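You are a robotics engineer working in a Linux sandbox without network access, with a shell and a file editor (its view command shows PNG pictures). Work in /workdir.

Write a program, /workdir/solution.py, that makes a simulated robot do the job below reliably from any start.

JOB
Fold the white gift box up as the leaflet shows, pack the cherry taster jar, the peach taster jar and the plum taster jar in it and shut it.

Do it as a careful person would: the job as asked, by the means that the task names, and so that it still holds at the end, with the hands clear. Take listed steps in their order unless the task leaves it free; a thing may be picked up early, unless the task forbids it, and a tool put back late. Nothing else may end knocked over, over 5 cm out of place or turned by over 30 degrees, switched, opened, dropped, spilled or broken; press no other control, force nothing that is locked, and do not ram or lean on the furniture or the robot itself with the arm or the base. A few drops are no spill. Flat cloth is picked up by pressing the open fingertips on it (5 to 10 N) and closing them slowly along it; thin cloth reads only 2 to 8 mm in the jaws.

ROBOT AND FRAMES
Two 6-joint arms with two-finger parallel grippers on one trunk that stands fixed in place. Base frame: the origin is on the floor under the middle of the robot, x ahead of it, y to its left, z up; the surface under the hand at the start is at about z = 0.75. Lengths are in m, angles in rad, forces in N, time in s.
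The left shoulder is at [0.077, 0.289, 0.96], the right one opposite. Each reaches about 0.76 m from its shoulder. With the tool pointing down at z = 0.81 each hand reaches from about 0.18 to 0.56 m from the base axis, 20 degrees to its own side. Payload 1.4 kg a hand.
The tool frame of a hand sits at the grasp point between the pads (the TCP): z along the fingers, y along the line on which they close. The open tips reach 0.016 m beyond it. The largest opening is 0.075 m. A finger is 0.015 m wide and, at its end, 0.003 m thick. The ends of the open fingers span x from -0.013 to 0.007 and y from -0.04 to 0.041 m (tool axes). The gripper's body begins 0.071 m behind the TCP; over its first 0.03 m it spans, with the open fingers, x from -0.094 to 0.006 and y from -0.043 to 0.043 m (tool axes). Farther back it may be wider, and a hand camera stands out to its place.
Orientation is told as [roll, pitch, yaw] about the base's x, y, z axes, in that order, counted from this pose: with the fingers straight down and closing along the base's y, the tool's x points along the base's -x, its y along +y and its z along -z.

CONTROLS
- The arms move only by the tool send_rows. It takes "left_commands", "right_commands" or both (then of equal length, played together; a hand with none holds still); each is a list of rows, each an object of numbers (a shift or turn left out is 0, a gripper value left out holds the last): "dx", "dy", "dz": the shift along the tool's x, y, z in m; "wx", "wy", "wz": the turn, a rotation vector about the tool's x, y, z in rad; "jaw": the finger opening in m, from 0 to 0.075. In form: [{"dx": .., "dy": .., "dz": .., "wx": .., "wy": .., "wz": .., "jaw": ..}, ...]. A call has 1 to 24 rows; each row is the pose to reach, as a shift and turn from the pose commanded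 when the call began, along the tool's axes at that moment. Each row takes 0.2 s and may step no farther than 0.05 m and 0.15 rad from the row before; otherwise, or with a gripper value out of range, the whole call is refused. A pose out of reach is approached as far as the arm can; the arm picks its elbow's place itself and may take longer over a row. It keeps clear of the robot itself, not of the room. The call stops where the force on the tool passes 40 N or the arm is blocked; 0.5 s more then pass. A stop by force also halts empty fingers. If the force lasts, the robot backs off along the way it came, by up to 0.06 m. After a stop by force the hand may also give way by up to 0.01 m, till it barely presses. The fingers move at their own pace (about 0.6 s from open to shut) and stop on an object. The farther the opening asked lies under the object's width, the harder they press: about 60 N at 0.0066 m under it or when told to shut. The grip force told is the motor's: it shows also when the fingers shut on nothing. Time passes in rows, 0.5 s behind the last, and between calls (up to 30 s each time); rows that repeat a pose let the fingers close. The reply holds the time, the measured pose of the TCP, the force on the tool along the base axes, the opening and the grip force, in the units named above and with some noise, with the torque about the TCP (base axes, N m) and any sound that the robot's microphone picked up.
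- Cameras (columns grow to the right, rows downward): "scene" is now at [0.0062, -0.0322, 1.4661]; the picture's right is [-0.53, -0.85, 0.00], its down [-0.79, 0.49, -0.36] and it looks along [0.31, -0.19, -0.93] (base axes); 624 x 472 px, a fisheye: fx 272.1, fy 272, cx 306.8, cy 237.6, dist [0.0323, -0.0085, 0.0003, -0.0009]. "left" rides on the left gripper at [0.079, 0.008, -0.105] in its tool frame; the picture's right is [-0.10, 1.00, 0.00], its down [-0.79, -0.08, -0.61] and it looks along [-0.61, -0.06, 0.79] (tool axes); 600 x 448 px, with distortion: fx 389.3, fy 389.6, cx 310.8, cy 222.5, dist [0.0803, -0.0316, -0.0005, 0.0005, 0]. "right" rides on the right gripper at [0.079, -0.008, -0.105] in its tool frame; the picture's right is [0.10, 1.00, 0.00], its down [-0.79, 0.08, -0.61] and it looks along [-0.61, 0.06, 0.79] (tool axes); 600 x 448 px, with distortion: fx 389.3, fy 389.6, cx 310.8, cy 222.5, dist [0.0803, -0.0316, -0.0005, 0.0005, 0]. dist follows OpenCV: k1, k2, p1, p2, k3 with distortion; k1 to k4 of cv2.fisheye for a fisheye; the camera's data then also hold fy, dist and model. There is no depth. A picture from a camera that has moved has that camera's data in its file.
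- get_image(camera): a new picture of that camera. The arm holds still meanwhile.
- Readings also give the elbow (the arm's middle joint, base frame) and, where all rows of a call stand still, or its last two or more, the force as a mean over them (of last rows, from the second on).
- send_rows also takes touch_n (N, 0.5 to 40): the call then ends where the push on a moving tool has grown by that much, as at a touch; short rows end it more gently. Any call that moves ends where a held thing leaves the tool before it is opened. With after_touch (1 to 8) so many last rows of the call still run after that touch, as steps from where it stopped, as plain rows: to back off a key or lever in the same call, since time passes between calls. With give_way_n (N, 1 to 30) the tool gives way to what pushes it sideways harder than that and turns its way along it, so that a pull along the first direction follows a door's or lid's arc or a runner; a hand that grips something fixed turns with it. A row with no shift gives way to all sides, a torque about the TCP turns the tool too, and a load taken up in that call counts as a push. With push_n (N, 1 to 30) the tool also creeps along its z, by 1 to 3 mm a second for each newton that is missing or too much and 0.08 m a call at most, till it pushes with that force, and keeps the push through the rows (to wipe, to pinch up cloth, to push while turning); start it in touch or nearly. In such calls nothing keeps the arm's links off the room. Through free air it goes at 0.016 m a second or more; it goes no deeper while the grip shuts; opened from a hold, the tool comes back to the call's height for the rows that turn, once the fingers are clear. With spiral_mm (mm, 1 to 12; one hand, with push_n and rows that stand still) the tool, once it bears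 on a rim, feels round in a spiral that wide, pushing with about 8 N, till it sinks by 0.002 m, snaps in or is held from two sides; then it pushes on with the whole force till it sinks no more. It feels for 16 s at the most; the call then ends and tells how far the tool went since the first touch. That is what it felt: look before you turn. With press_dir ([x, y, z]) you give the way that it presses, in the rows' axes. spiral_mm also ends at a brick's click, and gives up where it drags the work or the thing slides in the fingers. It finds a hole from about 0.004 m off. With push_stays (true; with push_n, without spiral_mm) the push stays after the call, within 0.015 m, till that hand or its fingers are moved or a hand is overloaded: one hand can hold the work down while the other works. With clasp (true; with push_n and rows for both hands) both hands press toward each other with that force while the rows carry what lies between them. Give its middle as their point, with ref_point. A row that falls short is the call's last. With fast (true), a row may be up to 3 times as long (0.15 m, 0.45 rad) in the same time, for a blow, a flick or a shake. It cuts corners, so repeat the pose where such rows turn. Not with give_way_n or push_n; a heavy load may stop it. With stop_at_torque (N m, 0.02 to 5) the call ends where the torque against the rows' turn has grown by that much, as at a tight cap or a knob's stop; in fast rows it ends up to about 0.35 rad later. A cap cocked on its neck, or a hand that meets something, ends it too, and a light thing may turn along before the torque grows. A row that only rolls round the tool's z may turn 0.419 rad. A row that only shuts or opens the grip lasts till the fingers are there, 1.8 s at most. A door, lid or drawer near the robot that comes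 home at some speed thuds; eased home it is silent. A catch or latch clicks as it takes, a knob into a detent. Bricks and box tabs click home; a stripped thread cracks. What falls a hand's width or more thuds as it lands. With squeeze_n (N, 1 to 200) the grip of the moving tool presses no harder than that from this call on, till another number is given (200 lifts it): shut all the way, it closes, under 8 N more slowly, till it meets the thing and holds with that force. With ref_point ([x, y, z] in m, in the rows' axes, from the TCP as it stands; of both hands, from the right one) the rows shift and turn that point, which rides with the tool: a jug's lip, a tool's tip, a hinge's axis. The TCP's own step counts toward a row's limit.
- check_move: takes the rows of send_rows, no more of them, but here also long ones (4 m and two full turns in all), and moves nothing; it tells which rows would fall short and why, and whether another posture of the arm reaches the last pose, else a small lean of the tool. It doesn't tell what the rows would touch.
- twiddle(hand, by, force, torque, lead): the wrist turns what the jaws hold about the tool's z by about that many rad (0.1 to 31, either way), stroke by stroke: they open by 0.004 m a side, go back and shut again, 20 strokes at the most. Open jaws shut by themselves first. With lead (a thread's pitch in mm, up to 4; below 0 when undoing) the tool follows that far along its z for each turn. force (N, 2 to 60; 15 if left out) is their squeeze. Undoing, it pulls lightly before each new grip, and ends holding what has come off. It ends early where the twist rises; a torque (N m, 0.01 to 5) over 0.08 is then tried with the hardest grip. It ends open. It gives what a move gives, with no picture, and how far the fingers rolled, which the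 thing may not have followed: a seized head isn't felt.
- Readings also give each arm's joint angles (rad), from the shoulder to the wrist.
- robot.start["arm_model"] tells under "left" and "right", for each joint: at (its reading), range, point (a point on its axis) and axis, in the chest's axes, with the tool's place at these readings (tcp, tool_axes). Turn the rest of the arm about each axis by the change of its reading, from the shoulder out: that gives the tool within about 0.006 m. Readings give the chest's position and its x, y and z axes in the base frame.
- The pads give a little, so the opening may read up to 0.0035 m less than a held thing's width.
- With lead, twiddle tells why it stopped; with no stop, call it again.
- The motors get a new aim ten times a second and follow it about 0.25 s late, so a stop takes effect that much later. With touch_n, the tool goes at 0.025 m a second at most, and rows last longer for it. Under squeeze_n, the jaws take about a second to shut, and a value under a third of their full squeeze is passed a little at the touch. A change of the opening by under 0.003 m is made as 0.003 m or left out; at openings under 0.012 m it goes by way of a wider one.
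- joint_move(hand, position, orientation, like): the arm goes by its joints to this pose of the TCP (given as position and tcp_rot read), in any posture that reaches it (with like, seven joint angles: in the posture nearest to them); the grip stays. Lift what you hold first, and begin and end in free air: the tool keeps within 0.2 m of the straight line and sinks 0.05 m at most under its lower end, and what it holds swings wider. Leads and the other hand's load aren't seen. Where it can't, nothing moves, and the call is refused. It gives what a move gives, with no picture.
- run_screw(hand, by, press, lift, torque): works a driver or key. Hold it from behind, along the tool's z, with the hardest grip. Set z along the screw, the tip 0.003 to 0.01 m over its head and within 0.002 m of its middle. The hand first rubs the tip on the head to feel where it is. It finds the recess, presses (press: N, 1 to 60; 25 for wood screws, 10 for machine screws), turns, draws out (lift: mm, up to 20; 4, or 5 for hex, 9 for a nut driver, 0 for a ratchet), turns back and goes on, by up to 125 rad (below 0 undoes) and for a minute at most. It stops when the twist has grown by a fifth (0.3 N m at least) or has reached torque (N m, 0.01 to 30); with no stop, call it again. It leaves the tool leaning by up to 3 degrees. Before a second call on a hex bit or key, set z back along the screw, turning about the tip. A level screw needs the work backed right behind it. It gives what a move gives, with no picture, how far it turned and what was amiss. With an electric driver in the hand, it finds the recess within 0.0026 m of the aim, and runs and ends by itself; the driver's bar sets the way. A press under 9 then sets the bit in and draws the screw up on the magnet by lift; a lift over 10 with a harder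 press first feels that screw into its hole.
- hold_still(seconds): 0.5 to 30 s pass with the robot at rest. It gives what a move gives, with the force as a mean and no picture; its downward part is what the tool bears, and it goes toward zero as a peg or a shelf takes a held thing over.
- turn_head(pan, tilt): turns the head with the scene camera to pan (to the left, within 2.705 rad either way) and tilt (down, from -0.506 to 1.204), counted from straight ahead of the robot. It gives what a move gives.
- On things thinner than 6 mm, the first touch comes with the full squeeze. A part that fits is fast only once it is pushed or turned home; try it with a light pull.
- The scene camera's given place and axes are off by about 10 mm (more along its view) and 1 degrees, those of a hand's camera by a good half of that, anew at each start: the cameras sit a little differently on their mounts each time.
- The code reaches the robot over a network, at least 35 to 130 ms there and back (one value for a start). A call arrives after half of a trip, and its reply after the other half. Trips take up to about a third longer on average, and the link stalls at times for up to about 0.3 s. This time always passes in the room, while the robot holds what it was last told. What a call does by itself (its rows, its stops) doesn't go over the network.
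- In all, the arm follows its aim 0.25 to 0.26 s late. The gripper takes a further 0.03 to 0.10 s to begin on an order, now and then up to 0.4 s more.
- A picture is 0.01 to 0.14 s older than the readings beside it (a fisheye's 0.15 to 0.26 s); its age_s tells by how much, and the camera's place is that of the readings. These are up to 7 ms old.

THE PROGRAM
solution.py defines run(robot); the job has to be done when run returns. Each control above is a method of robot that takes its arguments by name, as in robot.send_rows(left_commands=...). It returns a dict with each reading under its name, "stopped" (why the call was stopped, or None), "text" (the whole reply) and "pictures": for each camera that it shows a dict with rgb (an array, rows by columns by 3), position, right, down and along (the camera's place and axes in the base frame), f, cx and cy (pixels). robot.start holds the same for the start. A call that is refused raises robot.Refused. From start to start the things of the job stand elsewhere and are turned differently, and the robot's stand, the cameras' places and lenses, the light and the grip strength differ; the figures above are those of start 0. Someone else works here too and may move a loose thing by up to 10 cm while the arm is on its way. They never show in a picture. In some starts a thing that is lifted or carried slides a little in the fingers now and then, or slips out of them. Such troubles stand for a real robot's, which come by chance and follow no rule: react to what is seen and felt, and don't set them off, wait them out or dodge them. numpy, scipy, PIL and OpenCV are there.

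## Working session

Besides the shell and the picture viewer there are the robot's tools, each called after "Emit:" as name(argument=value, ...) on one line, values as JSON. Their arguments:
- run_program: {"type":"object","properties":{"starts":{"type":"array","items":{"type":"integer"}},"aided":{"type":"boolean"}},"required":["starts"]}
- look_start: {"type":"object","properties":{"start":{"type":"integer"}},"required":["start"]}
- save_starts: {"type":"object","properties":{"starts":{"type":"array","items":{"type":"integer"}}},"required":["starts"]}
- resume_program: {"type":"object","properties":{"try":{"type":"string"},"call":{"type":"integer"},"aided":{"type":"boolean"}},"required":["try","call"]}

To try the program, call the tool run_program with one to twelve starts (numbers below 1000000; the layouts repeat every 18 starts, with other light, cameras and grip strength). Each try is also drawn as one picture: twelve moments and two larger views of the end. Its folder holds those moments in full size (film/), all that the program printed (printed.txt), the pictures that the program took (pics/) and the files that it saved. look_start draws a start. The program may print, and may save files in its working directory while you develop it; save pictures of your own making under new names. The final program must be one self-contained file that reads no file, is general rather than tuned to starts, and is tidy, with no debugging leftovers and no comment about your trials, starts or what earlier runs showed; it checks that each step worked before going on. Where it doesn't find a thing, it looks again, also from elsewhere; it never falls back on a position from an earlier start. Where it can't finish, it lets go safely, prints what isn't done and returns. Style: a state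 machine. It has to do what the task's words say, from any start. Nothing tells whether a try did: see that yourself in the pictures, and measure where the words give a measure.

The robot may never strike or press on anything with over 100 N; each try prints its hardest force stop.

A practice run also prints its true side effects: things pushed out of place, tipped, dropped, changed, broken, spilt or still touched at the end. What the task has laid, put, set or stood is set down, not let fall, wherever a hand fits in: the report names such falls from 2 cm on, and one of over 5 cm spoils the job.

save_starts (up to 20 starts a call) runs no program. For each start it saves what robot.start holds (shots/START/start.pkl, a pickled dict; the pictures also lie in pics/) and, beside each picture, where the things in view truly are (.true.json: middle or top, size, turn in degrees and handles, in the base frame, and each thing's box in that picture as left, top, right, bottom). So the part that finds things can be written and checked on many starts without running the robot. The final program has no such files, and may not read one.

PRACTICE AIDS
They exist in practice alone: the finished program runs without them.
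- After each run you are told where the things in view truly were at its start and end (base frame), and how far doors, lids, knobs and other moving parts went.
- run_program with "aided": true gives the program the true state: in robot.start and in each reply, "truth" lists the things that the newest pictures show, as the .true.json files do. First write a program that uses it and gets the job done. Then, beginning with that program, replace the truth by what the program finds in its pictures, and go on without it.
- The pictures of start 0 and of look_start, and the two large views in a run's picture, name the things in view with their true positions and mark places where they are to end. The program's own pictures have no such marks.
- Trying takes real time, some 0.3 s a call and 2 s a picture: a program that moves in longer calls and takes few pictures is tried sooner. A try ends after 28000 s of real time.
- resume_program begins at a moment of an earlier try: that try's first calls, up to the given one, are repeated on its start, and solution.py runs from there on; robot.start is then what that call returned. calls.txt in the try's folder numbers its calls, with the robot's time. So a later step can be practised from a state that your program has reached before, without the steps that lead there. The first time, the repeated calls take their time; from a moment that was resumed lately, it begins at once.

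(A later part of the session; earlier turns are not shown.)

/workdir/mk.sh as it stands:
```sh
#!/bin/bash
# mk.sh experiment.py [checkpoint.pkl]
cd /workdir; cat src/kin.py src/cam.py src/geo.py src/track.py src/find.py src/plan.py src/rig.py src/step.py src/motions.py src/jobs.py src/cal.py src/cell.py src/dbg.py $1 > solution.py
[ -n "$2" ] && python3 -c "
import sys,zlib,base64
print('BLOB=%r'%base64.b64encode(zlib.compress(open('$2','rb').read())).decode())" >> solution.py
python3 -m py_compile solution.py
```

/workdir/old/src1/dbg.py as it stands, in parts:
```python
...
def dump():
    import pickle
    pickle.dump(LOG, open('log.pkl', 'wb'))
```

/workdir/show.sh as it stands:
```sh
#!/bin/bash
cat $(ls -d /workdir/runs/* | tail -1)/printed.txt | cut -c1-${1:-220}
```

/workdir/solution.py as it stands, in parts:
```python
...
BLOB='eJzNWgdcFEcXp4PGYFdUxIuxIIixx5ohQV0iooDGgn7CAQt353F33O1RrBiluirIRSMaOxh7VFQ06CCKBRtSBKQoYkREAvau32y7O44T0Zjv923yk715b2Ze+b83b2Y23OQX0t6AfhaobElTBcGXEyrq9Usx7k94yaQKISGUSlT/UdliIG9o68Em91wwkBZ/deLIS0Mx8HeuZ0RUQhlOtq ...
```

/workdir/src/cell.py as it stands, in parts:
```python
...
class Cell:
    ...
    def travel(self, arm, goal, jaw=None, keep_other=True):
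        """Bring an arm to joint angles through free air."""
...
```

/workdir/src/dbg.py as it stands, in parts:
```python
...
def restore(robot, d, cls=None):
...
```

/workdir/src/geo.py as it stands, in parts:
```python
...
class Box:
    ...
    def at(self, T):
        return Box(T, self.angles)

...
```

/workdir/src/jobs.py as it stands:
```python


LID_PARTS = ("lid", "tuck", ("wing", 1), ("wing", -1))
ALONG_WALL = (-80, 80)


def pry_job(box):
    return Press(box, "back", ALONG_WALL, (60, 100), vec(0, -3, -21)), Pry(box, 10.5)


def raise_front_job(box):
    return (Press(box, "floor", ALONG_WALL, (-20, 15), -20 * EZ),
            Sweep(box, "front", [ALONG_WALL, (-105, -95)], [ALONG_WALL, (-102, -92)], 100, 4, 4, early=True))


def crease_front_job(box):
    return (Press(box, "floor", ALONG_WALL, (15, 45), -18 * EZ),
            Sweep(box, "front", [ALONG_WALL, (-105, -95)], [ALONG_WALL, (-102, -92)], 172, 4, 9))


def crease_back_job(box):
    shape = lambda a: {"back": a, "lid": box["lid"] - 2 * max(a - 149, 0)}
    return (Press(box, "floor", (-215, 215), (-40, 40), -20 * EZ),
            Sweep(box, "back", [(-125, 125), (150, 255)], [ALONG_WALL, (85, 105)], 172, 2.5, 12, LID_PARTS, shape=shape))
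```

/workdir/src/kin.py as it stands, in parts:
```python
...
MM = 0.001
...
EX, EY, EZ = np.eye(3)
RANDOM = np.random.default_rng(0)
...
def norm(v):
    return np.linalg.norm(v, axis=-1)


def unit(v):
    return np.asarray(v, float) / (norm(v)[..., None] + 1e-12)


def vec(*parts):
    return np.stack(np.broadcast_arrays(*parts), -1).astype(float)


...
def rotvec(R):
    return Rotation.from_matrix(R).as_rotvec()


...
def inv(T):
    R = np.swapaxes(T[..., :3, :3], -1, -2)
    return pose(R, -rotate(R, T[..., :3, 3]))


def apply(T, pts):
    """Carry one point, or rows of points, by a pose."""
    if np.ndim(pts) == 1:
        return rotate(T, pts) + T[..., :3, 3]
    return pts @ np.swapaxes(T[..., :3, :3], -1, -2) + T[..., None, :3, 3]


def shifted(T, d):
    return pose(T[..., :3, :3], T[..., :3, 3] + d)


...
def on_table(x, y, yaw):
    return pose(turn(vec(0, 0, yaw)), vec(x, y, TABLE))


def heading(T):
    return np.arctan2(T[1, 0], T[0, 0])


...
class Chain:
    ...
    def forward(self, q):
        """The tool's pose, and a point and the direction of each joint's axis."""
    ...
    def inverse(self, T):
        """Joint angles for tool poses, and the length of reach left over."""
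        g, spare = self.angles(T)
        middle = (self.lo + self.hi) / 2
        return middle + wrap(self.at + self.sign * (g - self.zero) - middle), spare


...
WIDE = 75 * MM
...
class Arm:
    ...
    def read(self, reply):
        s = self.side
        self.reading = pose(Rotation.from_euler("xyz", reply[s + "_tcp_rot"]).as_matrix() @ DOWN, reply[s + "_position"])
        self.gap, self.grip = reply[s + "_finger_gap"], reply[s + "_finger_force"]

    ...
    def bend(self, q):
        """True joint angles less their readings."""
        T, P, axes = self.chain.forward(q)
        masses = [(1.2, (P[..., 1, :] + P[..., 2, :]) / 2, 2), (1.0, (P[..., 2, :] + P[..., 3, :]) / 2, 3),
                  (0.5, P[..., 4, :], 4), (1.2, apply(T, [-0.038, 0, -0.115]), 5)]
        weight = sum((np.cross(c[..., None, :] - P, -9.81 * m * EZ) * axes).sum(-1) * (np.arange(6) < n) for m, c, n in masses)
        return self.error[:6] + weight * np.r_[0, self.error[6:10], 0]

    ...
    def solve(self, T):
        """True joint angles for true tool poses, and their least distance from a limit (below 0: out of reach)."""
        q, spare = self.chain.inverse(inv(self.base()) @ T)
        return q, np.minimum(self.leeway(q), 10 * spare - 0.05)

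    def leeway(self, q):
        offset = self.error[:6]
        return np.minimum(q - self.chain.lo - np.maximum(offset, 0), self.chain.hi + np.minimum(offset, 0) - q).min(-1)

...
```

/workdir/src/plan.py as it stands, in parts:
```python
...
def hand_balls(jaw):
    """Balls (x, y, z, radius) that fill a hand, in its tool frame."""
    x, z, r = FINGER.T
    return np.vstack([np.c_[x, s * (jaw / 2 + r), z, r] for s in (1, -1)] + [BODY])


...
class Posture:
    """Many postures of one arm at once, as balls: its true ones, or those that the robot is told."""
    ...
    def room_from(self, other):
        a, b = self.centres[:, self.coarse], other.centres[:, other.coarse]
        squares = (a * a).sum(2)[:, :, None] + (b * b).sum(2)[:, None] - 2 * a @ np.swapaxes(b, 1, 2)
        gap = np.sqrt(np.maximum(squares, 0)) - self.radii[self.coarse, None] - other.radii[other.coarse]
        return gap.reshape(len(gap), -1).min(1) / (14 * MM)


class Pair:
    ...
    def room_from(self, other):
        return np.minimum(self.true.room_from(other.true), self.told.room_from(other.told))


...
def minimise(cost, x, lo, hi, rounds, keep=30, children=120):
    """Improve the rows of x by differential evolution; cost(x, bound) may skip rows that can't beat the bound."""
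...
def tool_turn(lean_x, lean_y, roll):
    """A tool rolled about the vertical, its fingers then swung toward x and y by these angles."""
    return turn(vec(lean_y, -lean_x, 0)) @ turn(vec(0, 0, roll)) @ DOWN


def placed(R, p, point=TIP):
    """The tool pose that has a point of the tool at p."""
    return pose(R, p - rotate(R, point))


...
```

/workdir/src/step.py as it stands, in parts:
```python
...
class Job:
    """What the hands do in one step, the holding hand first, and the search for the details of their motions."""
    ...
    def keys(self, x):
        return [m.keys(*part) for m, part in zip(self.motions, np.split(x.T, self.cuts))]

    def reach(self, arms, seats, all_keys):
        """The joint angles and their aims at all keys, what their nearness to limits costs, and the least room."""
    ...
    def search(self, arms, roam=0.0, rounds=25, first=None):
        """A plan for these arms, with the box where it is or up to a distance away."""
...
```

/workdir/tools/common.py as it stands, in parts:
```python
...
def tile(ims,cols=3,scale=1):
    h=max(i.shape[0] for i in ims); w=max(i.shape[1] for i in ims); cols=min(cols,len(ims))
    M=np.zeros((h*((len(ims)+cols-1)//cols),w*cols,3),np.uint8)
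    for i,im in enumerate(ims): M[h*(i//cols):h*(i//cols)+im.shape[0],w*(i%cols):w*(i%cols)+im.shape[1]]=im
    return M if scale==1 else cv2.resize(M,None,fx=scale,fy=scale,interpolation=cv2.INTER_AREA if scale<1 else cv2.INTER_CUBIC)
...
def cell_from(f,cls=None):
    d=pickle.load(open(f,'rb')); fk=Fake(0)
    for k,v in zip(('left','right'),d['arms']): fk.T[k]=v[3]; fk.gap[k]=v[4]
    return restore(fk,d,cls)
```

```bash
cd /workdir && ./show.sh 230 | head -22; cat tools/t8.py; ls runs/029_start2
```

```text
pry
  l cost 1.9 room 0.76: reach 1.1 own [0.2 0.1] strain 0.1 seat 0.0; 1.4 lee 5.9 lag 73
  x 31 74 0.02 -0.31 -3.63 35 0.06 -1.00 0.38 0.17 -1.13
118 key 1 l 31,76,11 F 1,0,-1 g0 |  (389 171 y-64 t0) 
120 key 2 l 29,74,-3 F 0,-1,-17 g0 |  (389 171 y-64 t0) 
127 key 1 r 36,-111,1 F 0,0,-2 g41 |  (389 171 y-64 t0) 
132 key 7 r 35,-77,55 F -1,6,2 g40 | F=7 B=16 (391 172 y-64 t16) right hand out of reach, approached as far as the arm can: row 20 (row 20: the arm would meet the other arm; short by 0.011 m and 0.017 rad)
STOPPED
look 64:  box(0.381 0.169 0.751 y-65 t0) share 0.94 off [-0.1  0.2 -0.   0.1  0.1  0.6]
pry
  l cost 2.0 room 0.73: reach 1.4 own [0.1 0.1] strain 0.2 seat 0.0; 1.4 lee 5.7 lag 73
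  x 26 87 0.02 -0.22 2.41 31 0.05 -0.41 0.38 0.17 -1.13
155 key 1 l 27,90,11 F 1,0,-2 g0 |  (389 172 y-64 t0) 
157 key 2 l 23,88,-3 F 1,-1,-18 g0 |  (389 172 y-64 t0) 
163 key 1 r 34,-111,1 F 0,0,-2 g40 |  (389 172 y-64 t0) 
168 key 7 r 32,-77,55 F 0,7,2 g41 | F=6 B=16 (391 173 y-64 t16) right hand out of reach, approached as far as the arm can: row 20 (row 20: the arm would meet the other arm; short by 0.01 m and 0.017 rad)
STOPPED
look 78:  box(0.381 0.168 0.751 y-65 t0) share 0.95 off [-0.1  0.2 -0.  -0.2 -0.4  0.7]
pry
  l cost 2.3 room 0.73: reach 1.6 own [0.3 0.1] strain 0.3 seat 0.0; 1.4 lee 5.6 lag 73
  x 24 95 0.31 -0.21 0.91 29 0.04 -0.35 0.38 0.17 -1.13
191 key 1 l 26,98,10 F 0,0,-1 g0 |  (389 172 y-64 t0) 
exec(open('/workdir/tools/common.py').read())
c=cell_from('runs/024_start2/cp50.pkl'); b=c.box
job=Job(c,*pry_job(b)); x=np.array([[38.23,66.64,-0.01,-0.18,-3.88,40.95,0.07,-0.91,*b.T[:2,3],heading(b.T)]])
seats=on_table(*x[:,-3:].T); keys=job.keys(x); J=job.reach(c.arms,seats,keys)[0]
print([a.error[[0,1,2,3,4,5,12,13,14]] for a in c.arms])
import copy
nom=[copy.copy(a) for a in c.arms]
for n in nom: n.error=np.zeros(21)
def closest(A,B):
    g=norm(A.centres[0][:,None]-B.centres[0][None])-A.radii[:,None]-B.radii[None]
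    i,j=np.unravel_index(g.argmin(),g.shape); return '%.0f mm (%d,%d of %d)'%(g.min()*1000,i,j,len(A.radii))
for i in range(3,9):
    qh,ah=J[0][:,2]; qw,aw=J[1][:,i]
    print(i,'true',closest(Posture(c.arms[0],qh,0),Posture(c.arms[1],qw,0.04)),'aimed',closest(Posture(c.arms[0],ah,0),Posture(c.arms[1],aw,0.04)),
      'nominal',closest(Posture(nom[0],ah-c.arms[0].bend(qh),0),Posture(nom[1],aw-c.arms[1].bend(qw),0.04)),
      'nominal held',closest(Posture(nom[0],qh-c.arms[0].bend(qh),0),Posture(nom[1],aw-c.arms[1].bend(qw),0.04)))
calls.txt
cp106.pkl
cp119.pkl
cp133.pkl
cp64.pkl
cp78.pkl
cp92.pkl
film
film.png
look106.pkl
look119.pkl
look133.pkl
look64.pkl
look78.pkl
look92.pkl
pics
printed.txt
solution.py
```

```bash
cd /workdir && cat > exp/e19.py <<'E'
def run(robot):
    c=restore(robot,BLOB); L,R=c.arms; out=[]
    for k in range(10):
        while True:
            T=placed(tool_turn(*RANDOM.uniform(-0.6,0.6,2),RANDOM.uniform(-3.1,3.1)),vec(0.38,0.05,0.86))
            q,lee=L.solve(T)
            if lee>0.2: break
        jl=[0,0.04][k%2]
        c.travel(L,q,jl)
        A=Posture(L,L.chain.inverse(L.aim)[0][None],jl,told=True)
        n=0
        while n<30:
            Rr=tool_turn(*RANDOM.uniform(-0.8,0.8,2),RANDOM.uniform(-3.1,3.1))
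            d=unit(RANDOM.normal(size=3)*[1,1,0.3]); p=vec(0.38,0.05,0.86)+RANDOM.normal(size=3)*[0.03,0.03,0.04]
            t=np.arange(0.4,0,-0.002)
            Ts=placed(Rr,p+t[:,None]*d); q,spare=R.chain.inverse(Ts)
            g=Posture(R,q,WIDE,told=True).room_from(A)*14
            i=np.argmax(g<70)
            if g[0]<70 or g.min()>-10 or i+23*2>=len(t): continue
            idx=i+2*np.arange(23)
            if (R.leeway(q[idx])<0.1).any() or (spare[idx]<0.01).any() or g[idx[-1]]>0 or Ts[idx,0,3].min()<0.25: continue
            seq=[shifted(Ts[idx[0]],0.1*d+0.05*EZ)]+list(Ts[idx])
            rows=[dict(zip(("dx","dy","dz","wx","wy","wz"),map(float,np.r_[D[:3,3],rotvec(D[:3,:3])]))) for D in inv(R.aim)@np.array(seq)]
            try: r=robot.check_move(right_commands=rows)
            except robot.Refused as e:
                print('refused',str(e)[:100]); n+=1; continue
            n+=1
            if k==0 and n<4: print(r['text'][:600], {a:b for a,b in r.items() if a not in('text','truth','pictures')})
            out.append(dict(H=L.aim,jl=jl,seq=np.array(seq),text=r['text']))
    pickle.dump(out,open('probe.pkl','wb'))
E
./mk.sh exp/e19.py runs/024_start2/cp50.pkl
```

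```text
(no output)
```

Emit:
resume_program(try="024_start2", call=50)

```text
start 2: the program ran to its end; ended at 224 s after 312 calls; force stops 0; side effects: none; picture: runs/030_start2/film.png
truly, at the start (base frame, m): white gift box middle [0.389, 0.171, 0.751], turned -64.0 degrees; cherry taster jar middle [0.385, -0.25, 0.773], turned -68.0 degrees; white gift box inside top [0.393, 0.173, 0.753], turned -64.0 degrees; peach taster jar middle [0.459, -0.22, 0.773], turned -68.0 degrees; plum taster jar middle [0.533, -0.189, 0.773], turned -68.0 degrees; white gift box front wall middle [0.315, 0.136, 0.751], turned to 0.0 degrees (shut 90.0, open 0.0); white gift box right front ear middle [0.365, 0.035, 0.751], turned to -0.0 degrees (shut 90.0, open 0.0); white gift box left front ear middle [0.267, 0.238, 0.751], turned to -0.0 degrees (shut 90.0, open 0.0); white gift box right outer wall middle [0.443, 0.06, 0.751], turned to -0.0 degrees (shut 90.0, open 0.0); white gift box left outer wall middle [0.335, 0.283, 0.751], turned to -0.0 degrees (shut 90.0, open 0.0); white gift box back wall middle [0.463, 0.207, 0.751], turned to -0.0 degrees (shut 90.0, open 0.0); white gift box right wall top middle [0.458, 0.029, 0.751], turned to -0.0 degrees (shut 90.0, open 0.0); white gift box left wall top middle [0.32, 0.313, 0.751], turned to -0.0 degrees (shut 90.0, open 0.0); white gift box right back ear middle [0.51, 0.105, 0.751], turned to 0.0 degrees (shut 90.0, open 0.0); white gift box right inner wall middle [0.472, 0.0, 0.751], turned to -0.0 degrees (shut 90.0, open 0.0); white gift box left back ear middle [0.412, 0.308, 0.751], turned to 0.0 degrees (shut 90.0, open 0.0)
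truly, at the end (base frame, m): white gift box middle [0.389, 0.171, 0.751], turned -64.0 degrees; cherry taster jar middle [0.385, -0.25, 0.773], turned -68.0 degrees; white gift box inside top [0.393, 0.173, 0.753], turned -64.0 degrees; peach taster jar middle [0.459, -0.22, 0.773], turned -68.0 degrees; plum taster jar middle [0.533, -0.189, 0.773], turned -68.0 degrees; white gift box right front ear middle [0.365, 0.035, 0.751], turned to -0.0 degrees (shut 90.0, open 0.0); white gift box right outer wall middle [0.443, 0.06, 0.751], turned to -0.0 degrees (shut 90.0, open 0.0); white gift box right inner wall middle [0.472, 0.0, 0.751], turned to -0.0 degrees (shut 90.0, open 0.0); white gift box front wall middle [0.315, 0.136, 0.751], turned to 0.0 degrees (shut 90.0, open 0.0); white gift box back wall middle [0.463, 0.207, 0.751], turned to -0.0 degrees (shut 90.0, open 0.0); white gift box left front ear middle [0.267, 0.238, 0.751], turned to -0.0 degrees (shut 90.0, open 0.0); white gift box right lid wing middle [0.581, 0.148, 0.751], turned to 0.0 degrees (shut 90.0, open 0.0); white gift box left outer wall middle [0.335, 0.283, 0.751], turned to -0.0 degrees (shut 90.0, open 0.0); white gift box lid middle [0.535, 0.242, 0.751], turned to -0.0 degrees (shut 90.0, open 0.0); white gift box left back ear middle [0.412, 0.308, 0.751], turned to 0.0 degrees (shut 90.0, open 0.0); white gift box left wall top middle [0.32, 0.313, 0.751], turned to -0.0 degrees (shut 90.0, open 0.0)
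truly, parts that move: white gift box front wall turns from 90 (shut) to 0 (open) degrees: 0 at the start, 0 to 0 on the way, 0 at the end; white gift box right front ear turns from 90 (shut) to 0 (open) degrees: -0 at the start, -0 to -0 on the way, -0 at the end; white gift box left front ear turns from 90 (shut) to 0 (open) degrees: -0 at the start, -0 to -0 on the way, -0 at the end; white gift box right outer wall turns from 90 (shut) to 0 (open) degrees: -0 at the start, -0 to -0 on the way, -0 at the end; white gift box left outer wall turns from 90 (shut) to 0 (open) degrees: -0 at the start, -0 to -0 on the way, -0 at the end; white gift box back wall turns from 90 (shut) to 0 (open) degrees: -0 at the start, -0 to -0 on the way, -0 at the end; white gift box right wall top turns from 90 (shut) to 0 (open) degrees: -0 at the start, -0 to -0 on the way, -0 at the end; white gift box left wall top turns from 90 (shut) to 0 (open) degrees: -0 at the start, -0 to -0 on the way, -0 at the end
right hand would fall short: row 19, 20, 21, 22, 23, 24 (row 19: the arm would meet the other arm; short by 0.004 m and 0.0 rad; no clear posture reaches the last pose from here; it does with the tool turned by [0.052, -0.262, -0.017] rad about the base axes) {'stopped': None, 'right hand would fall short': 'row 19, 20, 21, 22, 23, 24 (row 19: the arm would meet the other arm; short by 0.004 m and 0.0 rad; no clear posture reaches the last pose from here; it does with the tool turned by [0.052, -0.262, -0.017] rad about the base axes)'}
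right hand would fall short: row 21, 22, 23, 24 (row 21: the arm would meet the other arm; short by 0.004 m and 0.0 rad; no clear posture reaches the last pose from here; it does with the tool turned by [0.262, 0.052, 0.017] rad about the base axes) {'stopped': None, 'right hand would fall short': 'row 21, 22, 23, 24 (row 21: the arm would meet the other arm; short by 0.004 m and 0.0 rad; no clear posture reaches the last pose from here; it does with the tool turned by [0.262, 0.052, 0.017] rad about the base axes)'}
every row is in reach {'stopped': None, 'every row is in reach': ''}
```

```bash
cd /workdir && cat > tools/t9.py <<'E'
exec(open('/workdir/tools/common.py').read())
c=cell_from('runs/024_start2/cp50.pkl'); L,R=c.arms
P=pickle.load(open('runs/030_start2/probe.pkl','rb'))
def closest(A,B):
    g=norm(A.centres[0][:,None]-B.centres[0][None])-A.radii[:,None]-B.radii[None]
    i,j=np.unravel_index(g.argmin(),g.shape); return g.min()*1000,i,j
def part(i): return 'finger%d'%(i%22) if i<44 else 'body%d'%(i-44) if i<59 else 'link%d'%(i-59)
res=[]
for p in P:
    m=re.search(r'\(row (\d+): ([a-z\' ]*);',p['text'])
    A=Posture(L,L.chain.inverse(p['H'])[0][None],p['jl'],told=True)
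    n=int(m[1]) if m else 24
    B=Posture(R,R.chain.inverse(p['seq'][n-1])[0][None],WIDE,told=True)
    g,i,j=closest(A,B)
    res.append((g,n,m[2] if m else 'free',part(i),part(j),p['jl'],A.room_from(B)[0]*14))
from collections import Counter
print(Counter(r[2] for r in res))
hit=sorted(r for r in res if 'other' in r[2])
print(np.percentile([r[0] for r in hit],[0,10,25,50,75,90,97,100]))
for r in hit[-22:]: print('%.0f row %d %s %s jaw %.2f coarse %.0f'%(r[0],r[1],r[3],r[4],r[5],r[6]))
E
python3 tools/t9.py
```

```text
Counter({'free': 200, 'the arm would meet the other arm': 66, "the arm can't take that pose from this posture": 20, "the arm would meet the robot's body": 12, 'the arm is stretched': 2})
[-24.839 -13.642  -6.531  -1.647   5.538  11.153  15.506  25.033]
4 row 19 finger17 link11 jaw 0.04 coarse 4
4 row 19 link11 link11 jaw 0.00 coarse 4
4 row 20 link11 link11 jaw 0.04 coarse 4
5 row 20 body14 link11 jaw 0.00 coarse 5
5 row 18 finger8 finger17 jaw 0.00 coarse 12
6 row 21 body14 link11 jaw 0.04 coarse 6
6 row 20 finger2 link11 jaw 0.04 coarse 7
6 row 21 body12 link11 jaw 0.00 coarse 6
7 row 18 finger17 link10 jaw 0.04 coarse 7
8 row 19 body6 link11 jaw 0.00 coarse 8
8 row 17 link12 link10 jaw 0.04 coarse 8
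8 row 17 finger21 link11 jaw 0.04 coarse 8
10 row 17 body6 link11 jaw 0.04 coarse 10
10 row 17 body6 link11 jaw 0.04 coarse 10
11 row 18 link12 link11 jaw 0.00 coarse 11
11 row 17 link12 link11 jaw 0.04 coarse 11
12 row 19 link10 finger17 jaw 0.00 coarse 12
13 row 18 body2 link11 jaw 0.00 coarse 13
14 row 16 finger17 link11 jaw 0.04 coarse 14
15 row 18 body0 link11 jaw 0.04 coarse 15
22 row 14 finger21 link11 jaw 0.04 coarse 22
25 row 14 link10 link11 jaw 0.00 coarse 25
```

```bash
cd /workdir && cat > tools/t10.py <<'E'
exec(open('/workdir/tools/common.py').read())
c=cell_from('runs/024_start2/cp50.pkl'); L,R=c.arms
P=pickle.load(open('runs/030_start2/probe.pkl','rb'))
names=['tip','finger','fbase','gear','motor','cam','wrist','bend','bend+','bend-','roll','fore75','fore50','wrist+','wrist-']
def balls(arm,Tt,jaw):
    q=arm.chain.inverse(Tt)[0]; T,Pp,ax=arm.chain.forward(q)
    h=hand_balls(jaw); grp=np.r_[np.tile([0]*7+[1]*10+[2]*5,2),[3]*9,4,4,5,5,5,5]
    foot,sh,el,wr,be,ro=Pp
    back=np.cross(unit(wr-el),ax[2])
    ex=[(wr,42),(be,40),(be+ax[4]*.045,38),(be-ax[4]*.045,38),(apply(T,arm.chain.wrist),35),(el+.75*(wr-el)+back*.0125,42),(el+.5*(wr-el)+back*.025,42),(wr+ax[3]*.03,30),(wr-ax[3]*.03,30)]
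    return np.vstack([apply(T,h[:,:3])]+[e[0] for e in ex]),np.r_[h[:,3],[e[1]*MM for e in ex]],np.r_[grp,6+np.arange(9)].astype(int)
def table(A,B):
    g=(norm(A[0][:,None]-B[0][None])-A[1][:,None]-B[1][None])*1000
    M=np.full((15,15),999.); np.minimum.at(M,(A[2][:,None].repeat(len(B[2]),1),B[2][None].repeat(len(A[2]),0)),g); return M
hit,free=[],[]
for p in P:
    m=re.search(r'\(row (\d+): ([a-z\' ]*);',p['text'])
    A=balls(L,p['H'],p['jl'])
    if not m: free.append(table(A,balls(R,p['seq'][-1],WIDE)))
    elif 'other' in m[2]:
        n=int(m[1]); hit.append(table(A,balls(R,p['seq'][n-1],WIDE))); free.append(table(A,balls(R,p['seq'][n-2],WIDE)))
hit,free=np.array(hit),np.array(free)
def gaps(d,M): return (M-d[:,None,:,None]-d[:,None,None,:]).min((2,3))
def cost(d,_): return (np.maximum(gaps(d,hit),0)**2).sum(1)*3+(np.maximum(-gaps(d,free),0)**2).sum(1)+0.002*(d**2).sum(1)
lo,hi=np.full(15,-40.),np.full(15,40.)
for k in range(3):
    d,cc=minimise(cost,RANDOM.uniform(-15,15,(200,15)),lo,hi,150)
    print(int(cc),dict(zip(names,d.round().astype(int).tolist())))
    print(np.percentile(gaps(d[None],hit),[0,10,50,90,100]),np.percentile(gaps(d[None],free),[0,2,10,50]))
print(L.chain.wrist, apply(inv(L.chain.tool),L.chain.point).round(3))
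E
python3 tools/t10.py
```

```text
3294 {'tip': -5, 'finger': -4, 'fbase': -5, 'gear': -9, 'motor': -8, 'cam': -19, 'wrist': 11, 'bend': -21, 'bend+': -15, 'bend-': -6, 'roll': -3, 'fore75': -13, 'fore50': 1, 'wrist+': -8, 'wrist-': -8}
[-24.229 -11.337  -2.285   4.119  10.426] [-20.841  -9.271  -2.556   6.403]
3305 {'tip': -19, 'finger': -4, 'fbase': -5, 'gear': -9, 'motor': -8, 'cam': -19, 'wrist': 11, 'bend': -23, 'bend+': -15, 'bend-': -6, 'roll': -3, 'fore75': -2, 'fore50': -1, 'wrist+': -33, 'wrist-': -9}
[-24.156 -11.315  -2.254   4.044  10.499] [-20.768  -9.296  -2.597   6.677]
3294 {'tip': -5, 'finger': -4, 'fbase': -5, 'gear': -9, 'motor': -8, 'cam': -19, 'wrist': 11, 'bend': -22, 'bend+': -15, 'bend-': -6, 'roll': -3, 'fore75': 1, 'fore50': 1, 'wrist+': -8, 'wrist-': -13}
[-24.066 -11.274  -2.274   4.161  10.588] [-20.678  -9.305  -2.544   6.381]
[-0.044  0.    -0.166] [[ 0.257  0.188  0.04 ]
 [ 0.239  0.177 -0.001]
 [ 0.17   0.132 -0.252]
 [-0.044 -0.    -0.24 ]
 [-0.078 -0.021 -0.166]
 [-0.044  0.    -0.131]]
```

```bash
cd /workdir && cat > tools/t8.py <<'E'
exec(open('/workdir/tools/common.py').read())
c=cell_from('runs/024_start2/cp50.pkl'); b=c.box
def part(i): return 'finger%d'%(i%22) if i<44 else 'body%d'%(i-44) if i<59 else 'link%d'%(i-59)
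def closest(A,B):
    g=norm(A.centres[0][:,None]-B.centres[0][None])-A.radii[:,None]-B.radii[None]
    i,j=np.unravel_index(g.argmin(),g.shape); return '%4.0f (%s,%s)'%(g.min()*1000,part(i),part(j))
for xs in ([38.23,66.64,-0.01,-0.18,-3.88,40.95,0.07,-0.91],[31,74,0.02,-0.31,-3.63,35,0.06,-1],[26,87,0.02,-0.22,2.41,31,0.05,-0.41],[24,95,0.31,-0.21,0.91,29,0.04,-0.35]):
  job=Job(c,*pry_job(b)); x=np.array([[*xs,*b.T[:2,3],heading(b.T)]])
  seats=on_table(*x[:,-3:].T); keys=job.keys(x); J=job.reach(c.arms,seats,keys)[0]
  L,R=c.arms
  for i in range(4,8):
    qh,gh=J[0][:,2]; qw,gw=J[1][:,i]
    W=Posture(R,qw-R.bend(qw)+gw,0.04,told=True)
    print(i,'told-told',closest(Posture(L,qh-L.bend(qh)+gh,0,told=True),W),' read-told',closest(Posture(L,qh-L.bend(qh),0,told=True),W),' read-read',closest(Posture(L,qh-L.bend(qh),0,told=True),Posture(R,qw-R.bend(qw),0.04,told=True)))
  print()
E
python3 tools/t8.py
```

```text
4 told-told   19 (body14,finger6)  read-told   37 (body14,finger21)  read-read   71 (body14,body6)
5 told-told   17 (body14,finger3)  read-told   34 (body14,finger21)  read-read   64 (link7,link10)
6 told-told    9 (link8,link11)  read-told   30 (link8,link11)  read-read   49 (link8,link11)
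7 told-told   -3 (link8,link11)  read-told   16 (link8,link11)  read-read   28 (link8,link11)

4 told-told   45 (link8,link11)  read-told   60 (body8,finger11)  read-read   74 (link4,link10)
5 told-told   37 (link8,link11)  read-told   54 (link8,link11)  read-read   65 (link5,link10)
6 told-told   28 (link8,link11)  read-told   41 (link8,link11)  read-read   55 (link5,link10)
7 told-told   17 (link8,link11)  read-told   28 (link8,link11)  read-read   43 (link8,link11)

4 told-told   25 (body14,finger3)  read-told   46 (body14,finger21)  read-read   74 (link4,link10)
5 told-told   24 (body14,finger1)  read-told   44 (body14,finger21)  read-read   66 (link5,link10)
6 told-told   23 (body14,finger1)  read-told   41 (body14,finger21)  read-read   56 (link5,link10)
7 told-told   18 (link8,link11)  read-told   30 (link8,link11)  read-read   45 (link8,link11)

4 told-told   46 (body14,finger17)  read-told   24 (body14,finger17)  read-read   71 (body14,finger17)
5 told-told   40 (link8,link11)  read-told   30 (body14,finger17)  read-read   66 (link5,link10)
6 told-told   30 (link8,link11)  read-told   34 (body14,finger17)  read-read   56 (link5,link10)
7 told-told   18 (link7,link11)  read-told   31 (link8,link11)  read-read   45 (link8,link11)
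```

```bash
cd /workdir && cat > exp/e19.py <<'E'
def run(robot):
    c=restore(robot,BLOB); L,R=c.arms; out=[]
    for k in range(12):
        while True:
            tip=vec(RANDOM.uniform(0.36,0.5),RANDOM.uniform(-0.05,0.15),0.84)
            T=placed(tool_turn(*RANDOM.uniform(-0.6,0.6,2),RANDOM.uniform(-3.1,3.1)),tip)
            q,lee=L.solve(T)
            if lee>0.2: break
        jl=[0,0.04][k%2]
        c.travel(L,q,jl)
        A=Posture(L,L.chain.inverse(L.aim)[0][None],jl,told=True)
        n=0
        while n<32:
            Rr=tool_turn(*RANDOM.uniform(-0.8,0.8,2),RANDOM.uniform(-3.1,3.1))
            d=unit(RANDOM.normal(size=3)*[1,1,0.5]); p=vec(0.3,0.15,0.86)+RANDOM.normal(size=3)*[0.06,0.08,0.06]
            t=np.arange(0.4,-0.1,-0.0025)
            Ts=placed(Rr,p+t[:,None]*d); q,spare=R.chain.inverse(Ts)
            B=Posture(R,q,WIDE,told=True)
            g=B.room_from(A)*14
            i=np.argmax(g<70)
            if g[0]<70 or g.min()>-10 or i+23*2>=len(t): continue
            idx=i+2*np.arange(23)
            if (R.leeway(q[idx])<0.1).any() or (spare[idx]<0.01).any() or g[idx[-1]]>-15 or Ts[idx,0,3].min()<0.23: continue
            seq=[shifted(Ts[idx[0]],0.1*d+0.05*EZ)]+list(Ts[idx])
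            rows=[dict(zip(("dx","dy","dz","wx","wy","wz"),map(float,np.r_[D[:3,3],rotvec(D[:3,:3])]))) for D in inv(R.aim)@np.array(seq)]
            n+=1
            try: r=robot.check_move(right_commands=rows)
            except robot.Refused as e: continue
            out.append(dict(H=L.aim,jl=jl,seq=np.array(seq),text=r['text']))
    pickle.dump(out,open('probe.pkl','wb'))
E
./mk.sh exp/e19.py runs/024_start2/cp50.pkl
```

```text
(no output)
```

Emit:
resume_program(try="024_start2", call=50)

```text
start 2: the program ran to its end; ended at 534 s after 397 calls; force stops 0; side effects: none; picture: runs/031_start2/film.png
truly, at the start (base frame, m): white gift box middle [0.389, 0.171, 0.751], turned -64.0 degrees; cherry taster jar middle [0.385, -0.25, 0.773], turned -68.0 degrees; white gift box inside top [0.393, 0.173, 0.753], turned -64.0 degrees; peach taster jar middle [0.459, -0.22, 0.773], turned -68.0 degrees; plum taster jar middle [0.533, -0.189, 0.773], turned -68.0 degrees; white gift box front wall middle [0.315, 0.136, 0.751], turned to 0.0 degrees (shut 90.0, open 0.0); white gift box right front ear middle [0.365, 0.035, 0.751], turned to -0.0 degrees (shut 90.0, open 0.0); white gift box left front ear middle [0.267, 0.238, 0.751], turned to -0.0 degrees (shut 90.0, open 0.0); white gift box right outer wall middle [0.443, 0.06, 0.751], turned to -0.0 degrees (shut 90.0, open 0.0); white gift box left outer wall middle [0.335, 0.283, 0.751], turned to -0.0 degrees (shut 90.0, open 0.0); white gift box back wall middle [0.463, 0.207, 0.751], turned to -0.0 degrees (shut 90.0, open 0.0); white gift box right wall top middle [0.458, 0.029, 0.751], turned to -0.0 degrees (shut 90.0, open 0.0); white gift box left wall top middle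 [0.32, 0.313, 0.751], turned to -0.0 degrees (shut 90.0, open 0.0); white gift box right back ear middle [0.51, 0.105, 0.751], turned to 0.0 degrees (shut 90.0, open 0.0); white gift box right inner wall middle [0.472, 0.0, 0.751], turned to -0.0 degrees (shut 90.0, open 0.0); white gift box left back ear middle [0.412, 0.308, 0.751], turned to 0.0 degrees (shut 90.0, open 0.0)
truly, at the end (base frame, m): white gift box middle [0.389, 0.171, 0.751], turned -64.0 degrees; cherry taster jar middle [0.385, -0.25, 0.773], turned -68.0 degrees; peach taster jar middle [0.459, -0.22, 0.773], turned -68.0 degrees; white gift box right front ear middle [0.365, 0.035, 0.751], turned to -0.0 degrees (shut 90.0, open 0.0); taster jar tray middle [0.459, -0.22, 0.755], turned -68.0 degrees; white gift box front wall middle [0.315, 0.136, 0.751], turned to 0.0 degrees (shut 90.0, open 0.0); white gift box right lid wing middle [0.581, 0.148, 0.751], turned to 0.0 degrees (shut 90.0, open 0.0); white gift box back wall middle [0.463, 0.207, 0.751], turned to -0.0 degrees (shut 90.0, open 0.0); white gift box lid middle [0.535, 0.242, 0.751], turned to -0.0 degrees (shut 90.0, open 0.0); white gift box left outer wall middle [0.335, 0.283, 0.751], turned to -0.0 degrees (shut 90.0, open 0.0); white gift box left back ear middle [0.412, 0.308, 0.751], turned to 0.0 degrees (shut 90.0, open 0.0); white gift box tuck flap middle [0.604, 0.275, 0.751], turned to -0.0 degrees (shut 90.0, open 0.0); white gift box left wall top middle [0.32, 0.313, 0.751], turned to -0.0 degrees (shut 90.0, open 0.0); gift box leaflet middle [0.778, 0.128, 0.883], turned -94.0 degrees; white gift box left lid wing middle [0.49, 0.336, 0.751], turned to 0.0 degrees (shut 90.0, open 0.0); white gift box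 left inner wall middle [0.306, 0.343, 0.751], turned to -0.0 degrees (shut 90.0, open 0.0)
truly, parts that move: white gift box front wall turns from 90 (shut) to 0 (open) degrees: 0 at the start, 0 to 0 on the way, 0 at the end; white gift box right front ear turns from 90 (shut) to 0 (open) degrees: -0 at the start, -0 to -0 on the way, -0 at the end; white gift box left front ear turns from 90 (shut) to 0 (open) degrees: -0 at the start, -0 to -0 on the way, -0 at the end; white gift box right outer wall turns from 90 (shut) to 0 (open) degrees: -0 at the start, -0 to -0 on the way, -0 at the end; white gift box left outer wall turns from 90 (shut) to 0 (open) degrees: -0 at the start, -0 to -0 on the way, -0 at the end; white gift box back wall turns from 90 (shut) to 0 (open) degrees: -0 at the start, -0 to -0 on the way, -0 at the end; white gift box right wall top turns from 90 (shut) to 0 (open) degrees: -0 at the start, -0 to -0 on the way, -0 at the end; white gift box left wall top turns from 90 (shut) to 0 (open) degrees: -0 at the start, -0 to -0 on the way, -0 at the end
```

```bash
cd /workdir && cat > tools/t10.py <<'E'
exec(open('/workdir/tools/common.py').read())
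c=cell_from('runs/024_start2/cp50.pkl'); L,R=c.arms
P=pickle.load(open('runs/030_start2/probe.pkl','rb'))+pickle.load(open('runs/031_start2/probe.pkl','rb'))
names=['tip','finger','fbase','gear','motor','cam','sh','up50','elbow','f25','f50','f75','wrist','w50','roll','bend+','fb25','fb50']
N=len(names)
def balls(arm,Tt,jaw):
    q=arm.chain.inverse(Tt)[0]; T,Pp,ax=arm.chain.forward(q)
    h=hand_balls(jaw); grp=np.r_[np.tile([0]*7+[1]*10+[2]*5,2),[3]*9,4,4,5,5,5,5]
    foot,sh,el,wr,be,ro=Pp; rl=apply(T,arm.chain.wrist)
    back=np.cross(unit(wr-el),ax[2])
    ex=[(sh+t*(el-sh),6 if t<0.3 else 7) for t in np.arange(0,0.95,0.125)]+[(el,8)]+[(el+t*(wr-el),9+min(int(t*4-0.49),2)) for t in np.arange(0.125,0.95,0.125)]
    ex+=[(wr,12),((wr+rl)/2,13),(rl,14),(be+ax[4]*.045,15),(el+.25*(wr-el)+back*.05,16),(el+.5*(wr-el)+back*.05,17)]
    return np.vstack([apply(T,h[:,:3])]+[e[0] for e in ex]),np.r_[h[:,3],[40*MM for e in ex]],np.r_[grp,[e[1] for e in ex]].astype(int)
def table(A,B):
    g=(norm(A[0][:,None]-B[0][None])-A[1][:,None]-B[1][None])*1000
    M=np.full((N,N),999.); np.minimum.at(M,(A[2][:,None].repeat(len(B[2]),1),B[2][None].repeat(len(A[2]),0)),g); return M
hit,free=[],[]
for p in P:
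    m=re.search(r'\(row (\d+): ([a-z\' ]*);',p['text'])
    A=balls(L,p['H'],p['jl'])
    if not m: free.append(table(A,balls(R,p['seq'][-1],WIDE)))
    elif 'other' in m[2] and int(m[1])>2:
        n=int(m[1]); hit.append(table(A,balls(R,p['seq'][n-1],WIDE))); free.append(table(A,balls(R,p['seq'][n-2],WIDE)))
    elif 'other' in m[2]: print('early',m[1],int(table(A,balls(R,p['seq'][int(m[1])-1],WIDE)).min()),end='; ')
hit,free=np.array(hit,np.float32),np.array(free,np.float32); print(len(hit),len(free))
def gaps(d,M): d=d.astype(np.float32); return (M-d[:,None,:,None]-d[:,None,None,:]).min((2,3))
def cost(d,_): return (np.maximum(gaps(d,hit),0)**2).sum(1)*2+(np.maximum(-gaps(d,free),0)**2).sum(1)+0.002*(d**2).sum(1)
lo,hi=np.full(N,-40.),np.full(N,40.)
for k in range(2):
    d,cc=minimise(cost,RANDOM.uniform(-15,15,(200,N)),lo,hi,150)
    print(int(cc),dict(zip(names,d.round().astype(int).tolist())))
    print(np.percentile(gaps(d[None],hit),[0,10,50,90,100]),np.percentile(gaps(d[None],free),[0,2,10,50]))
from collections import Counter
G=hit-d[:,None]-d[None]
print(Counter((names[i//N],names[i%N]) for i in G.reshape(len(G),-1).argmin(1)).most_common(14))
E
python3 tools/t10.py
```

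```text
early 1 95; early 1 107; 205 591
94091 {'tip': -29, 'finger': -33, 'fbase': -10, 'gear': -10, 'motor': -20, 'cam': -15, 'sh': -26, 'up50': -40, 'elbow': -34, 'f25': -23, 'f50': -40, 'f75': -31, 'wrist': 21, 'w50': -28, 'roll': 30, 'bend+': -31, 'fb25': -35, 'fb50': -30}
[-36.224 -19.108  -3.069  19.674  33.281] [-43.304 -28.712 -15.065   3.827]
100439 {'tip': -3, 'finger': -11, 'fbase': -28, 'gear': -6, 'motor': 17, 'cam': -12, 'sh': -33, 'up50': -29, 'elbow': -2, 'f25': -15, 'f50': -32, 'f75': -23, 'wrist': -10, 'w50': 33, 'roll': -17, 'bend+': -34, 'fb25': -33, 'fb50': -26}
[-37.332 -20.688  -2.502  20.201  44.414] [-50.4   -27.275 -15.768   3.435]
[(('gear', 'w50'), 58), (('w50', 'w50'), 33), (('cam', 'w50'), 24), (('bend+', 'w50'), 17), (('motor', 'w50'), 14), (('gear', 'motor'), 7), (('tip', 'w50'), 7), (('gear', 'gear'), 5), (('w50', 'gear'), 4), (('w50', 'motor'), 4), (('w50', 'finger'), 4), (('finger', 'w50'), 3), (('cam', 'motor'), 3), (('w50', 'tip'), 3)]
```

```bash
cd /workdir && cat >> tools/t10.py <<'E'
E
python3 - <<'E'
s=open('/workdir/tools/t10.py').read()
s=s[:s.index('def gaps')]+'''
from scipy.optimize import minimize as mz
def soft(d,M,tau):
    G=(M-d[:N,None]-d[None,N:]).reshape(len(M),-1); m=G.min(1,keepdims=True); w=np.exp(-(G-m)/tau); Z=w.sum(1,keepdims=True); w=(w/Z).reshape(-1,N,N)
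    return (m-tau*np.log(Z))[:,0],-np.c_[w.sum(2),w.sum(1)]
def f(d,tau):
    a,Ja=soft(d,hit,tau); b,Jb=soft(d,free,tau); a=np.maximum(a,0); b=np.minimum(b,0)
    return 2*(a**2).sum()+(b**2).sum()+0.01*(d**2).sum(), 4*a@Ja+2*b@Jb+0.02*d
for k in range(2):
    d=RANDOM.uniform(-10,10,2*N)
    for tau in (8,4,2,0.7): r=mz(f,d,args=(tau,),jac=True,method='L-BFGS-B'); d=r.x
    print(int(r.fun)); print(' H',dict(zip(names,d[:N].round().astype(int).tolist()))); print(' W',dict(zip(names,d[N:].round().astype(int).tolist())))
    print(np.percentile(soft(d,hit,0.01)[0],[0,10,50,90,100]),np.percentile(soft(d,free,0.01)[0],[0,2,10,50]))
from collections import Counter
G=hit-d[:N,None]-d[None,N:]
print(Counter((names[i//N],names[i%N]) for i in G.reshape(len(G),-1).argmin(1)).most_common(14))
'''
open('/workdir/tools/t10.py','w').write(s)
E
python3 tools/t10.py
```

```text
early 1 95; early 1 107; 205 591
87103
 H {'tip': 6, 'finger': -10, 'fbase': -5, 'gear': -5, 'motor': -5, 'cam': -7, 'sh': -23, 'up50': -20, 'elbow': -15, 'f25': -13, 'f50': -5, 'f75': 9, 'wrist': -3, 'w50': 28, 'roll': 36, 'bend+': -26, 'fb25': -27, 'fb50': -25}
 W {'tip': -28, 'finger': -38, 'fbase': -15, 'gear': -30, 'motor': -6, 'cam': -26, 'sh': 0, 'up50': 0, 'elbow': 0, 'f25': 0, 'f50': 16, 'f75': -22, 'wrist': 2, 'w50': 22, 'roll': 22, 'bend+': 0, 'fb25': 0, 'fb50': -7}
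[-35.922 -19.939  -1.575  20.696  32.629] [-43.831 -24.7   -14.936   4.236]
87103
 H {'tip': 6, 'finger': -10, 'fbase': -5, 'gear': -5, 'motor': -5, 'cam': -7, 'sh': -23, 'up50': -20, 'elbow': -15, 'f25': -13, 'f50': -5, 'f75': 9, 'wrist': -2, 'w50': 27, 'roll': 36, 'bend+': -26, 'fb25': -27, 'fb50': -25}
 W {'tip': -28, 'finger': -38, 'fbase': -15, 'gear': -30, 'motor': -6, 'cam': -26, 'sh': 0, 'up50': 0, 'elbow': 0, 'f25': 0, 'f50': 16, 'f75': -22, 'wrist': 2, 'w50': 22, 'roll': 22, 'bend+': 0, 'fb25': 0, 'fb50': -7}
[-35.922 -19.939  -1.575  20.695  32.629] [-43.831 -24.7   -14.935   4.236]
[(('roll', 'w50'), 30), (('roll', 'roll'), 29), (('cam', 'roll'), 17), (('gear', 'roll'), 17), (('fbase', 'roll'), 16), (('fbase', 'w50'), 16), (('gear', 'w50'), 14), (('roll', 'fbase'), 12), (('bend+', 'w50'), 9), (('cam', 'w50'), 8), (('tip', 'roll'), 4), (('tip', 'w50'), 4), (('w50', 'fbase'), 3), (('w50', 'roll'), 3)]
```

```bash
cd /workdir && cat > tools/t10.py <<'E'
exec(open('/workdir/tools/common.py').read())
c=cell_from('runs/024_start2/cp50.pkl'); L,R=c.arms
P=pickle.load(open('runs/030_start2/probe.pkl','rb'))+pickle.load(open('runs/031_start2/probe.pkl','rb'))
for a in (L,R):
    T,Pp,ax=a.chain.forward(a.chain.at); rl=apply(T,a.chain.wrist); print(a.side,(Pp[4]-rl)@ax[4],(Pp[3]-rl)@ax[3],ax[3],ax[4])
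grid=[(u,v,w) for u in (0,0.5,1) for v in (-80,-40,0,40,80) for w in (-35,0,35) if not (w and abs(v)>50)]
names=['tip','finger','fbase','gear','motor','cam','up','elbow','f25','f50','f75','fb25','fb50','fb75']+['%g/%d/%d'%g for g in grid]
N=len(names)
def balls(arm,Tt,jaw):
    q=arm.chain.inverse(Tt)[0]; T,Pp,ax=arm.chain.forward(q)
    h=hand_balls(jaw); grp=np.r_[np.tile([0]*7+[1]*10+[2]*5,2),[3]*9,4,4,5,5,5,5]
    foot,sh,el,wr,be,ro=Pp; rl=apply(T,arm.chain.wrist)
    back=np.cross(unit(wr-el),ax[2]); v4=unit(be-rl); w4=np.cross(unit(rl-wr),v4)
    ex=[(sh+t*(el-sh),6) for t in np.arange(0,0.95,0.125)]+[(el,7)]+[(el+t*(wr-el),8+min(int(t*4-0.49),2)) for t in np.arange(0.125,0.95,0.125)]
    ex+=[(el+t*(wr-el)+back*.05,11+i) for i,t in enumerate((.25,.5,.75))]
    ex+=[(wr+u*(rl-wr)+v*MM*v4+w*MM*w4,14+i) for i,(u,v,w) in enumerate(grid)]
    return np.vstack([apply(T,h[:,:3])]+[e[0] for e in ex]),np.r_[h[:,3],[30*MM for e in ex]],np.r_[grp,[e[1] for e in ex]].astype(int)
def table(A,B):
    g=(norm(A[0][:,None]-B[0][None])-A[1][:,None]-B[1][None])*1000
    M=np.full((N,N),999.); np.minimum.at(M,(A[2][:,None].repeat(len(B[2]),1),B[2][None].repeat(len(A[2]),0)),g); return M
hit,free=[],[]
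for p in P:
    m=re.search(r'\(row (\d+): ([a-z\' ]*);',p['text'])
    A=balls(L,p['H'],p['jl'])
    if not m: free.append(table(A,balls(R,p['seq'][-1],WIDE)))
    elif 'other' in m[2] and int(m[1])>2:
        n=int(m[1]); hit.append(table(A,balls(R,p['seq'][n-1],WIDE))); free.append(table(A,balls(R,p['seq'][n-2],WIDE)))
hit,free=np.array(hit,np.float32),np.array(free,np.float32); print(len(hit),len(free))
from scipy.optimize import minimize as mz
def soft(d,M,tau):
    G=(M-d[:,None]-d[None]).reshape(len(M),-1); m=G.min(1,keepdims=True); w=np.exp(-(G-m)/tau); Z=w.sum(1,keepdims=True); w=(w/Z).reshape(-1,N,N)
    return (m-tau*np.log(Z))[:,0],-w.sum(2)-w.sum(1)
def f(d,tau):
    a,Ja=soft(d,hit,tau); b,Jb=soft(d,free,tau); a=np.maximum(a,0); b=np.minimum(b,0)
    return 2*(a**2).sum()+(b**2).sum()+0.003*(d**2).sum(), 4*a@Ja+2*b@Jb+0.006*d
d=np.zeros(N)
for tau in (4,2,0.7): r=mz(f,d,args=(tau,),jac=True,method='L-BFGS-B',options=dict(maxiter=60)); d=r.x
print(int(r.fun)); print(dict(zip(names,(d+30*(np.arange(N)>5)).round().astype(int).tolist())))
print(np.percentile(soft(d,hit,0.01)[0],[0,10,50,90,100]),np.percentile(soft(d,free,0.01)[0],[0,2,10,50]))
E
python3 tools/t10.py
```

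```text
left 0.03954995020247587 2.367825782958547e-05 [0.53  0.848 0.   ] [ 0.848 -0.53   0.013]
right -0.039435419855138064 8.133626773950049e-05 [0.589 0.808 0.   ] [-0.808  0.589 -0.012]
205 591
18475
{'tip': 1, 'finger': -26, 'fbase': -7, 'gear': -10, 'motor': -19, 'cam': -20, 'up': 8, 'elbow': 30, 'f25': 16, 'f50': 10, 'f75': 20, 'fb25': 6, 'fb50': 45, 'fb75': 1, '0/-80/0': 7, '0/-40/-35': -1, '0/-40/0': 29, '0/-40/35': 11, '0/0/-35': 18, '0/0/0': 4, '0/0/35': 17, '0/40/-35': 12, '0/40/0': 12, '0/40/35': 6, '0/80/0': -1, '0.5/-80/0': -2, '0.5/-40/-35': 7, '0.5/-40/0': 10, '0.5/-40/35': -2, '0.5/0/-35': 7, '0.5/0/0': 18, '0.5/0/35': 15, '0.5/40/-35': 2, '0.5/40/0': 1, '0.5/40/35': -4, '0.5/80/0': 14, '1/-80/0': 1, '1/-40/-35': -6, '1/-40/0': 21, '1/-40/35': 0, '1/0/-35': 1, '1/0/0': 31, '1/0/35': -2, '1/40/-35': -8, '1/40/0': 29, '1/40/35': -4, '1/80/0': 29}
[-20.23   -8.794   0.276   7.472  16.342] [-32.771 -13.712  -5.475   4.205]
```

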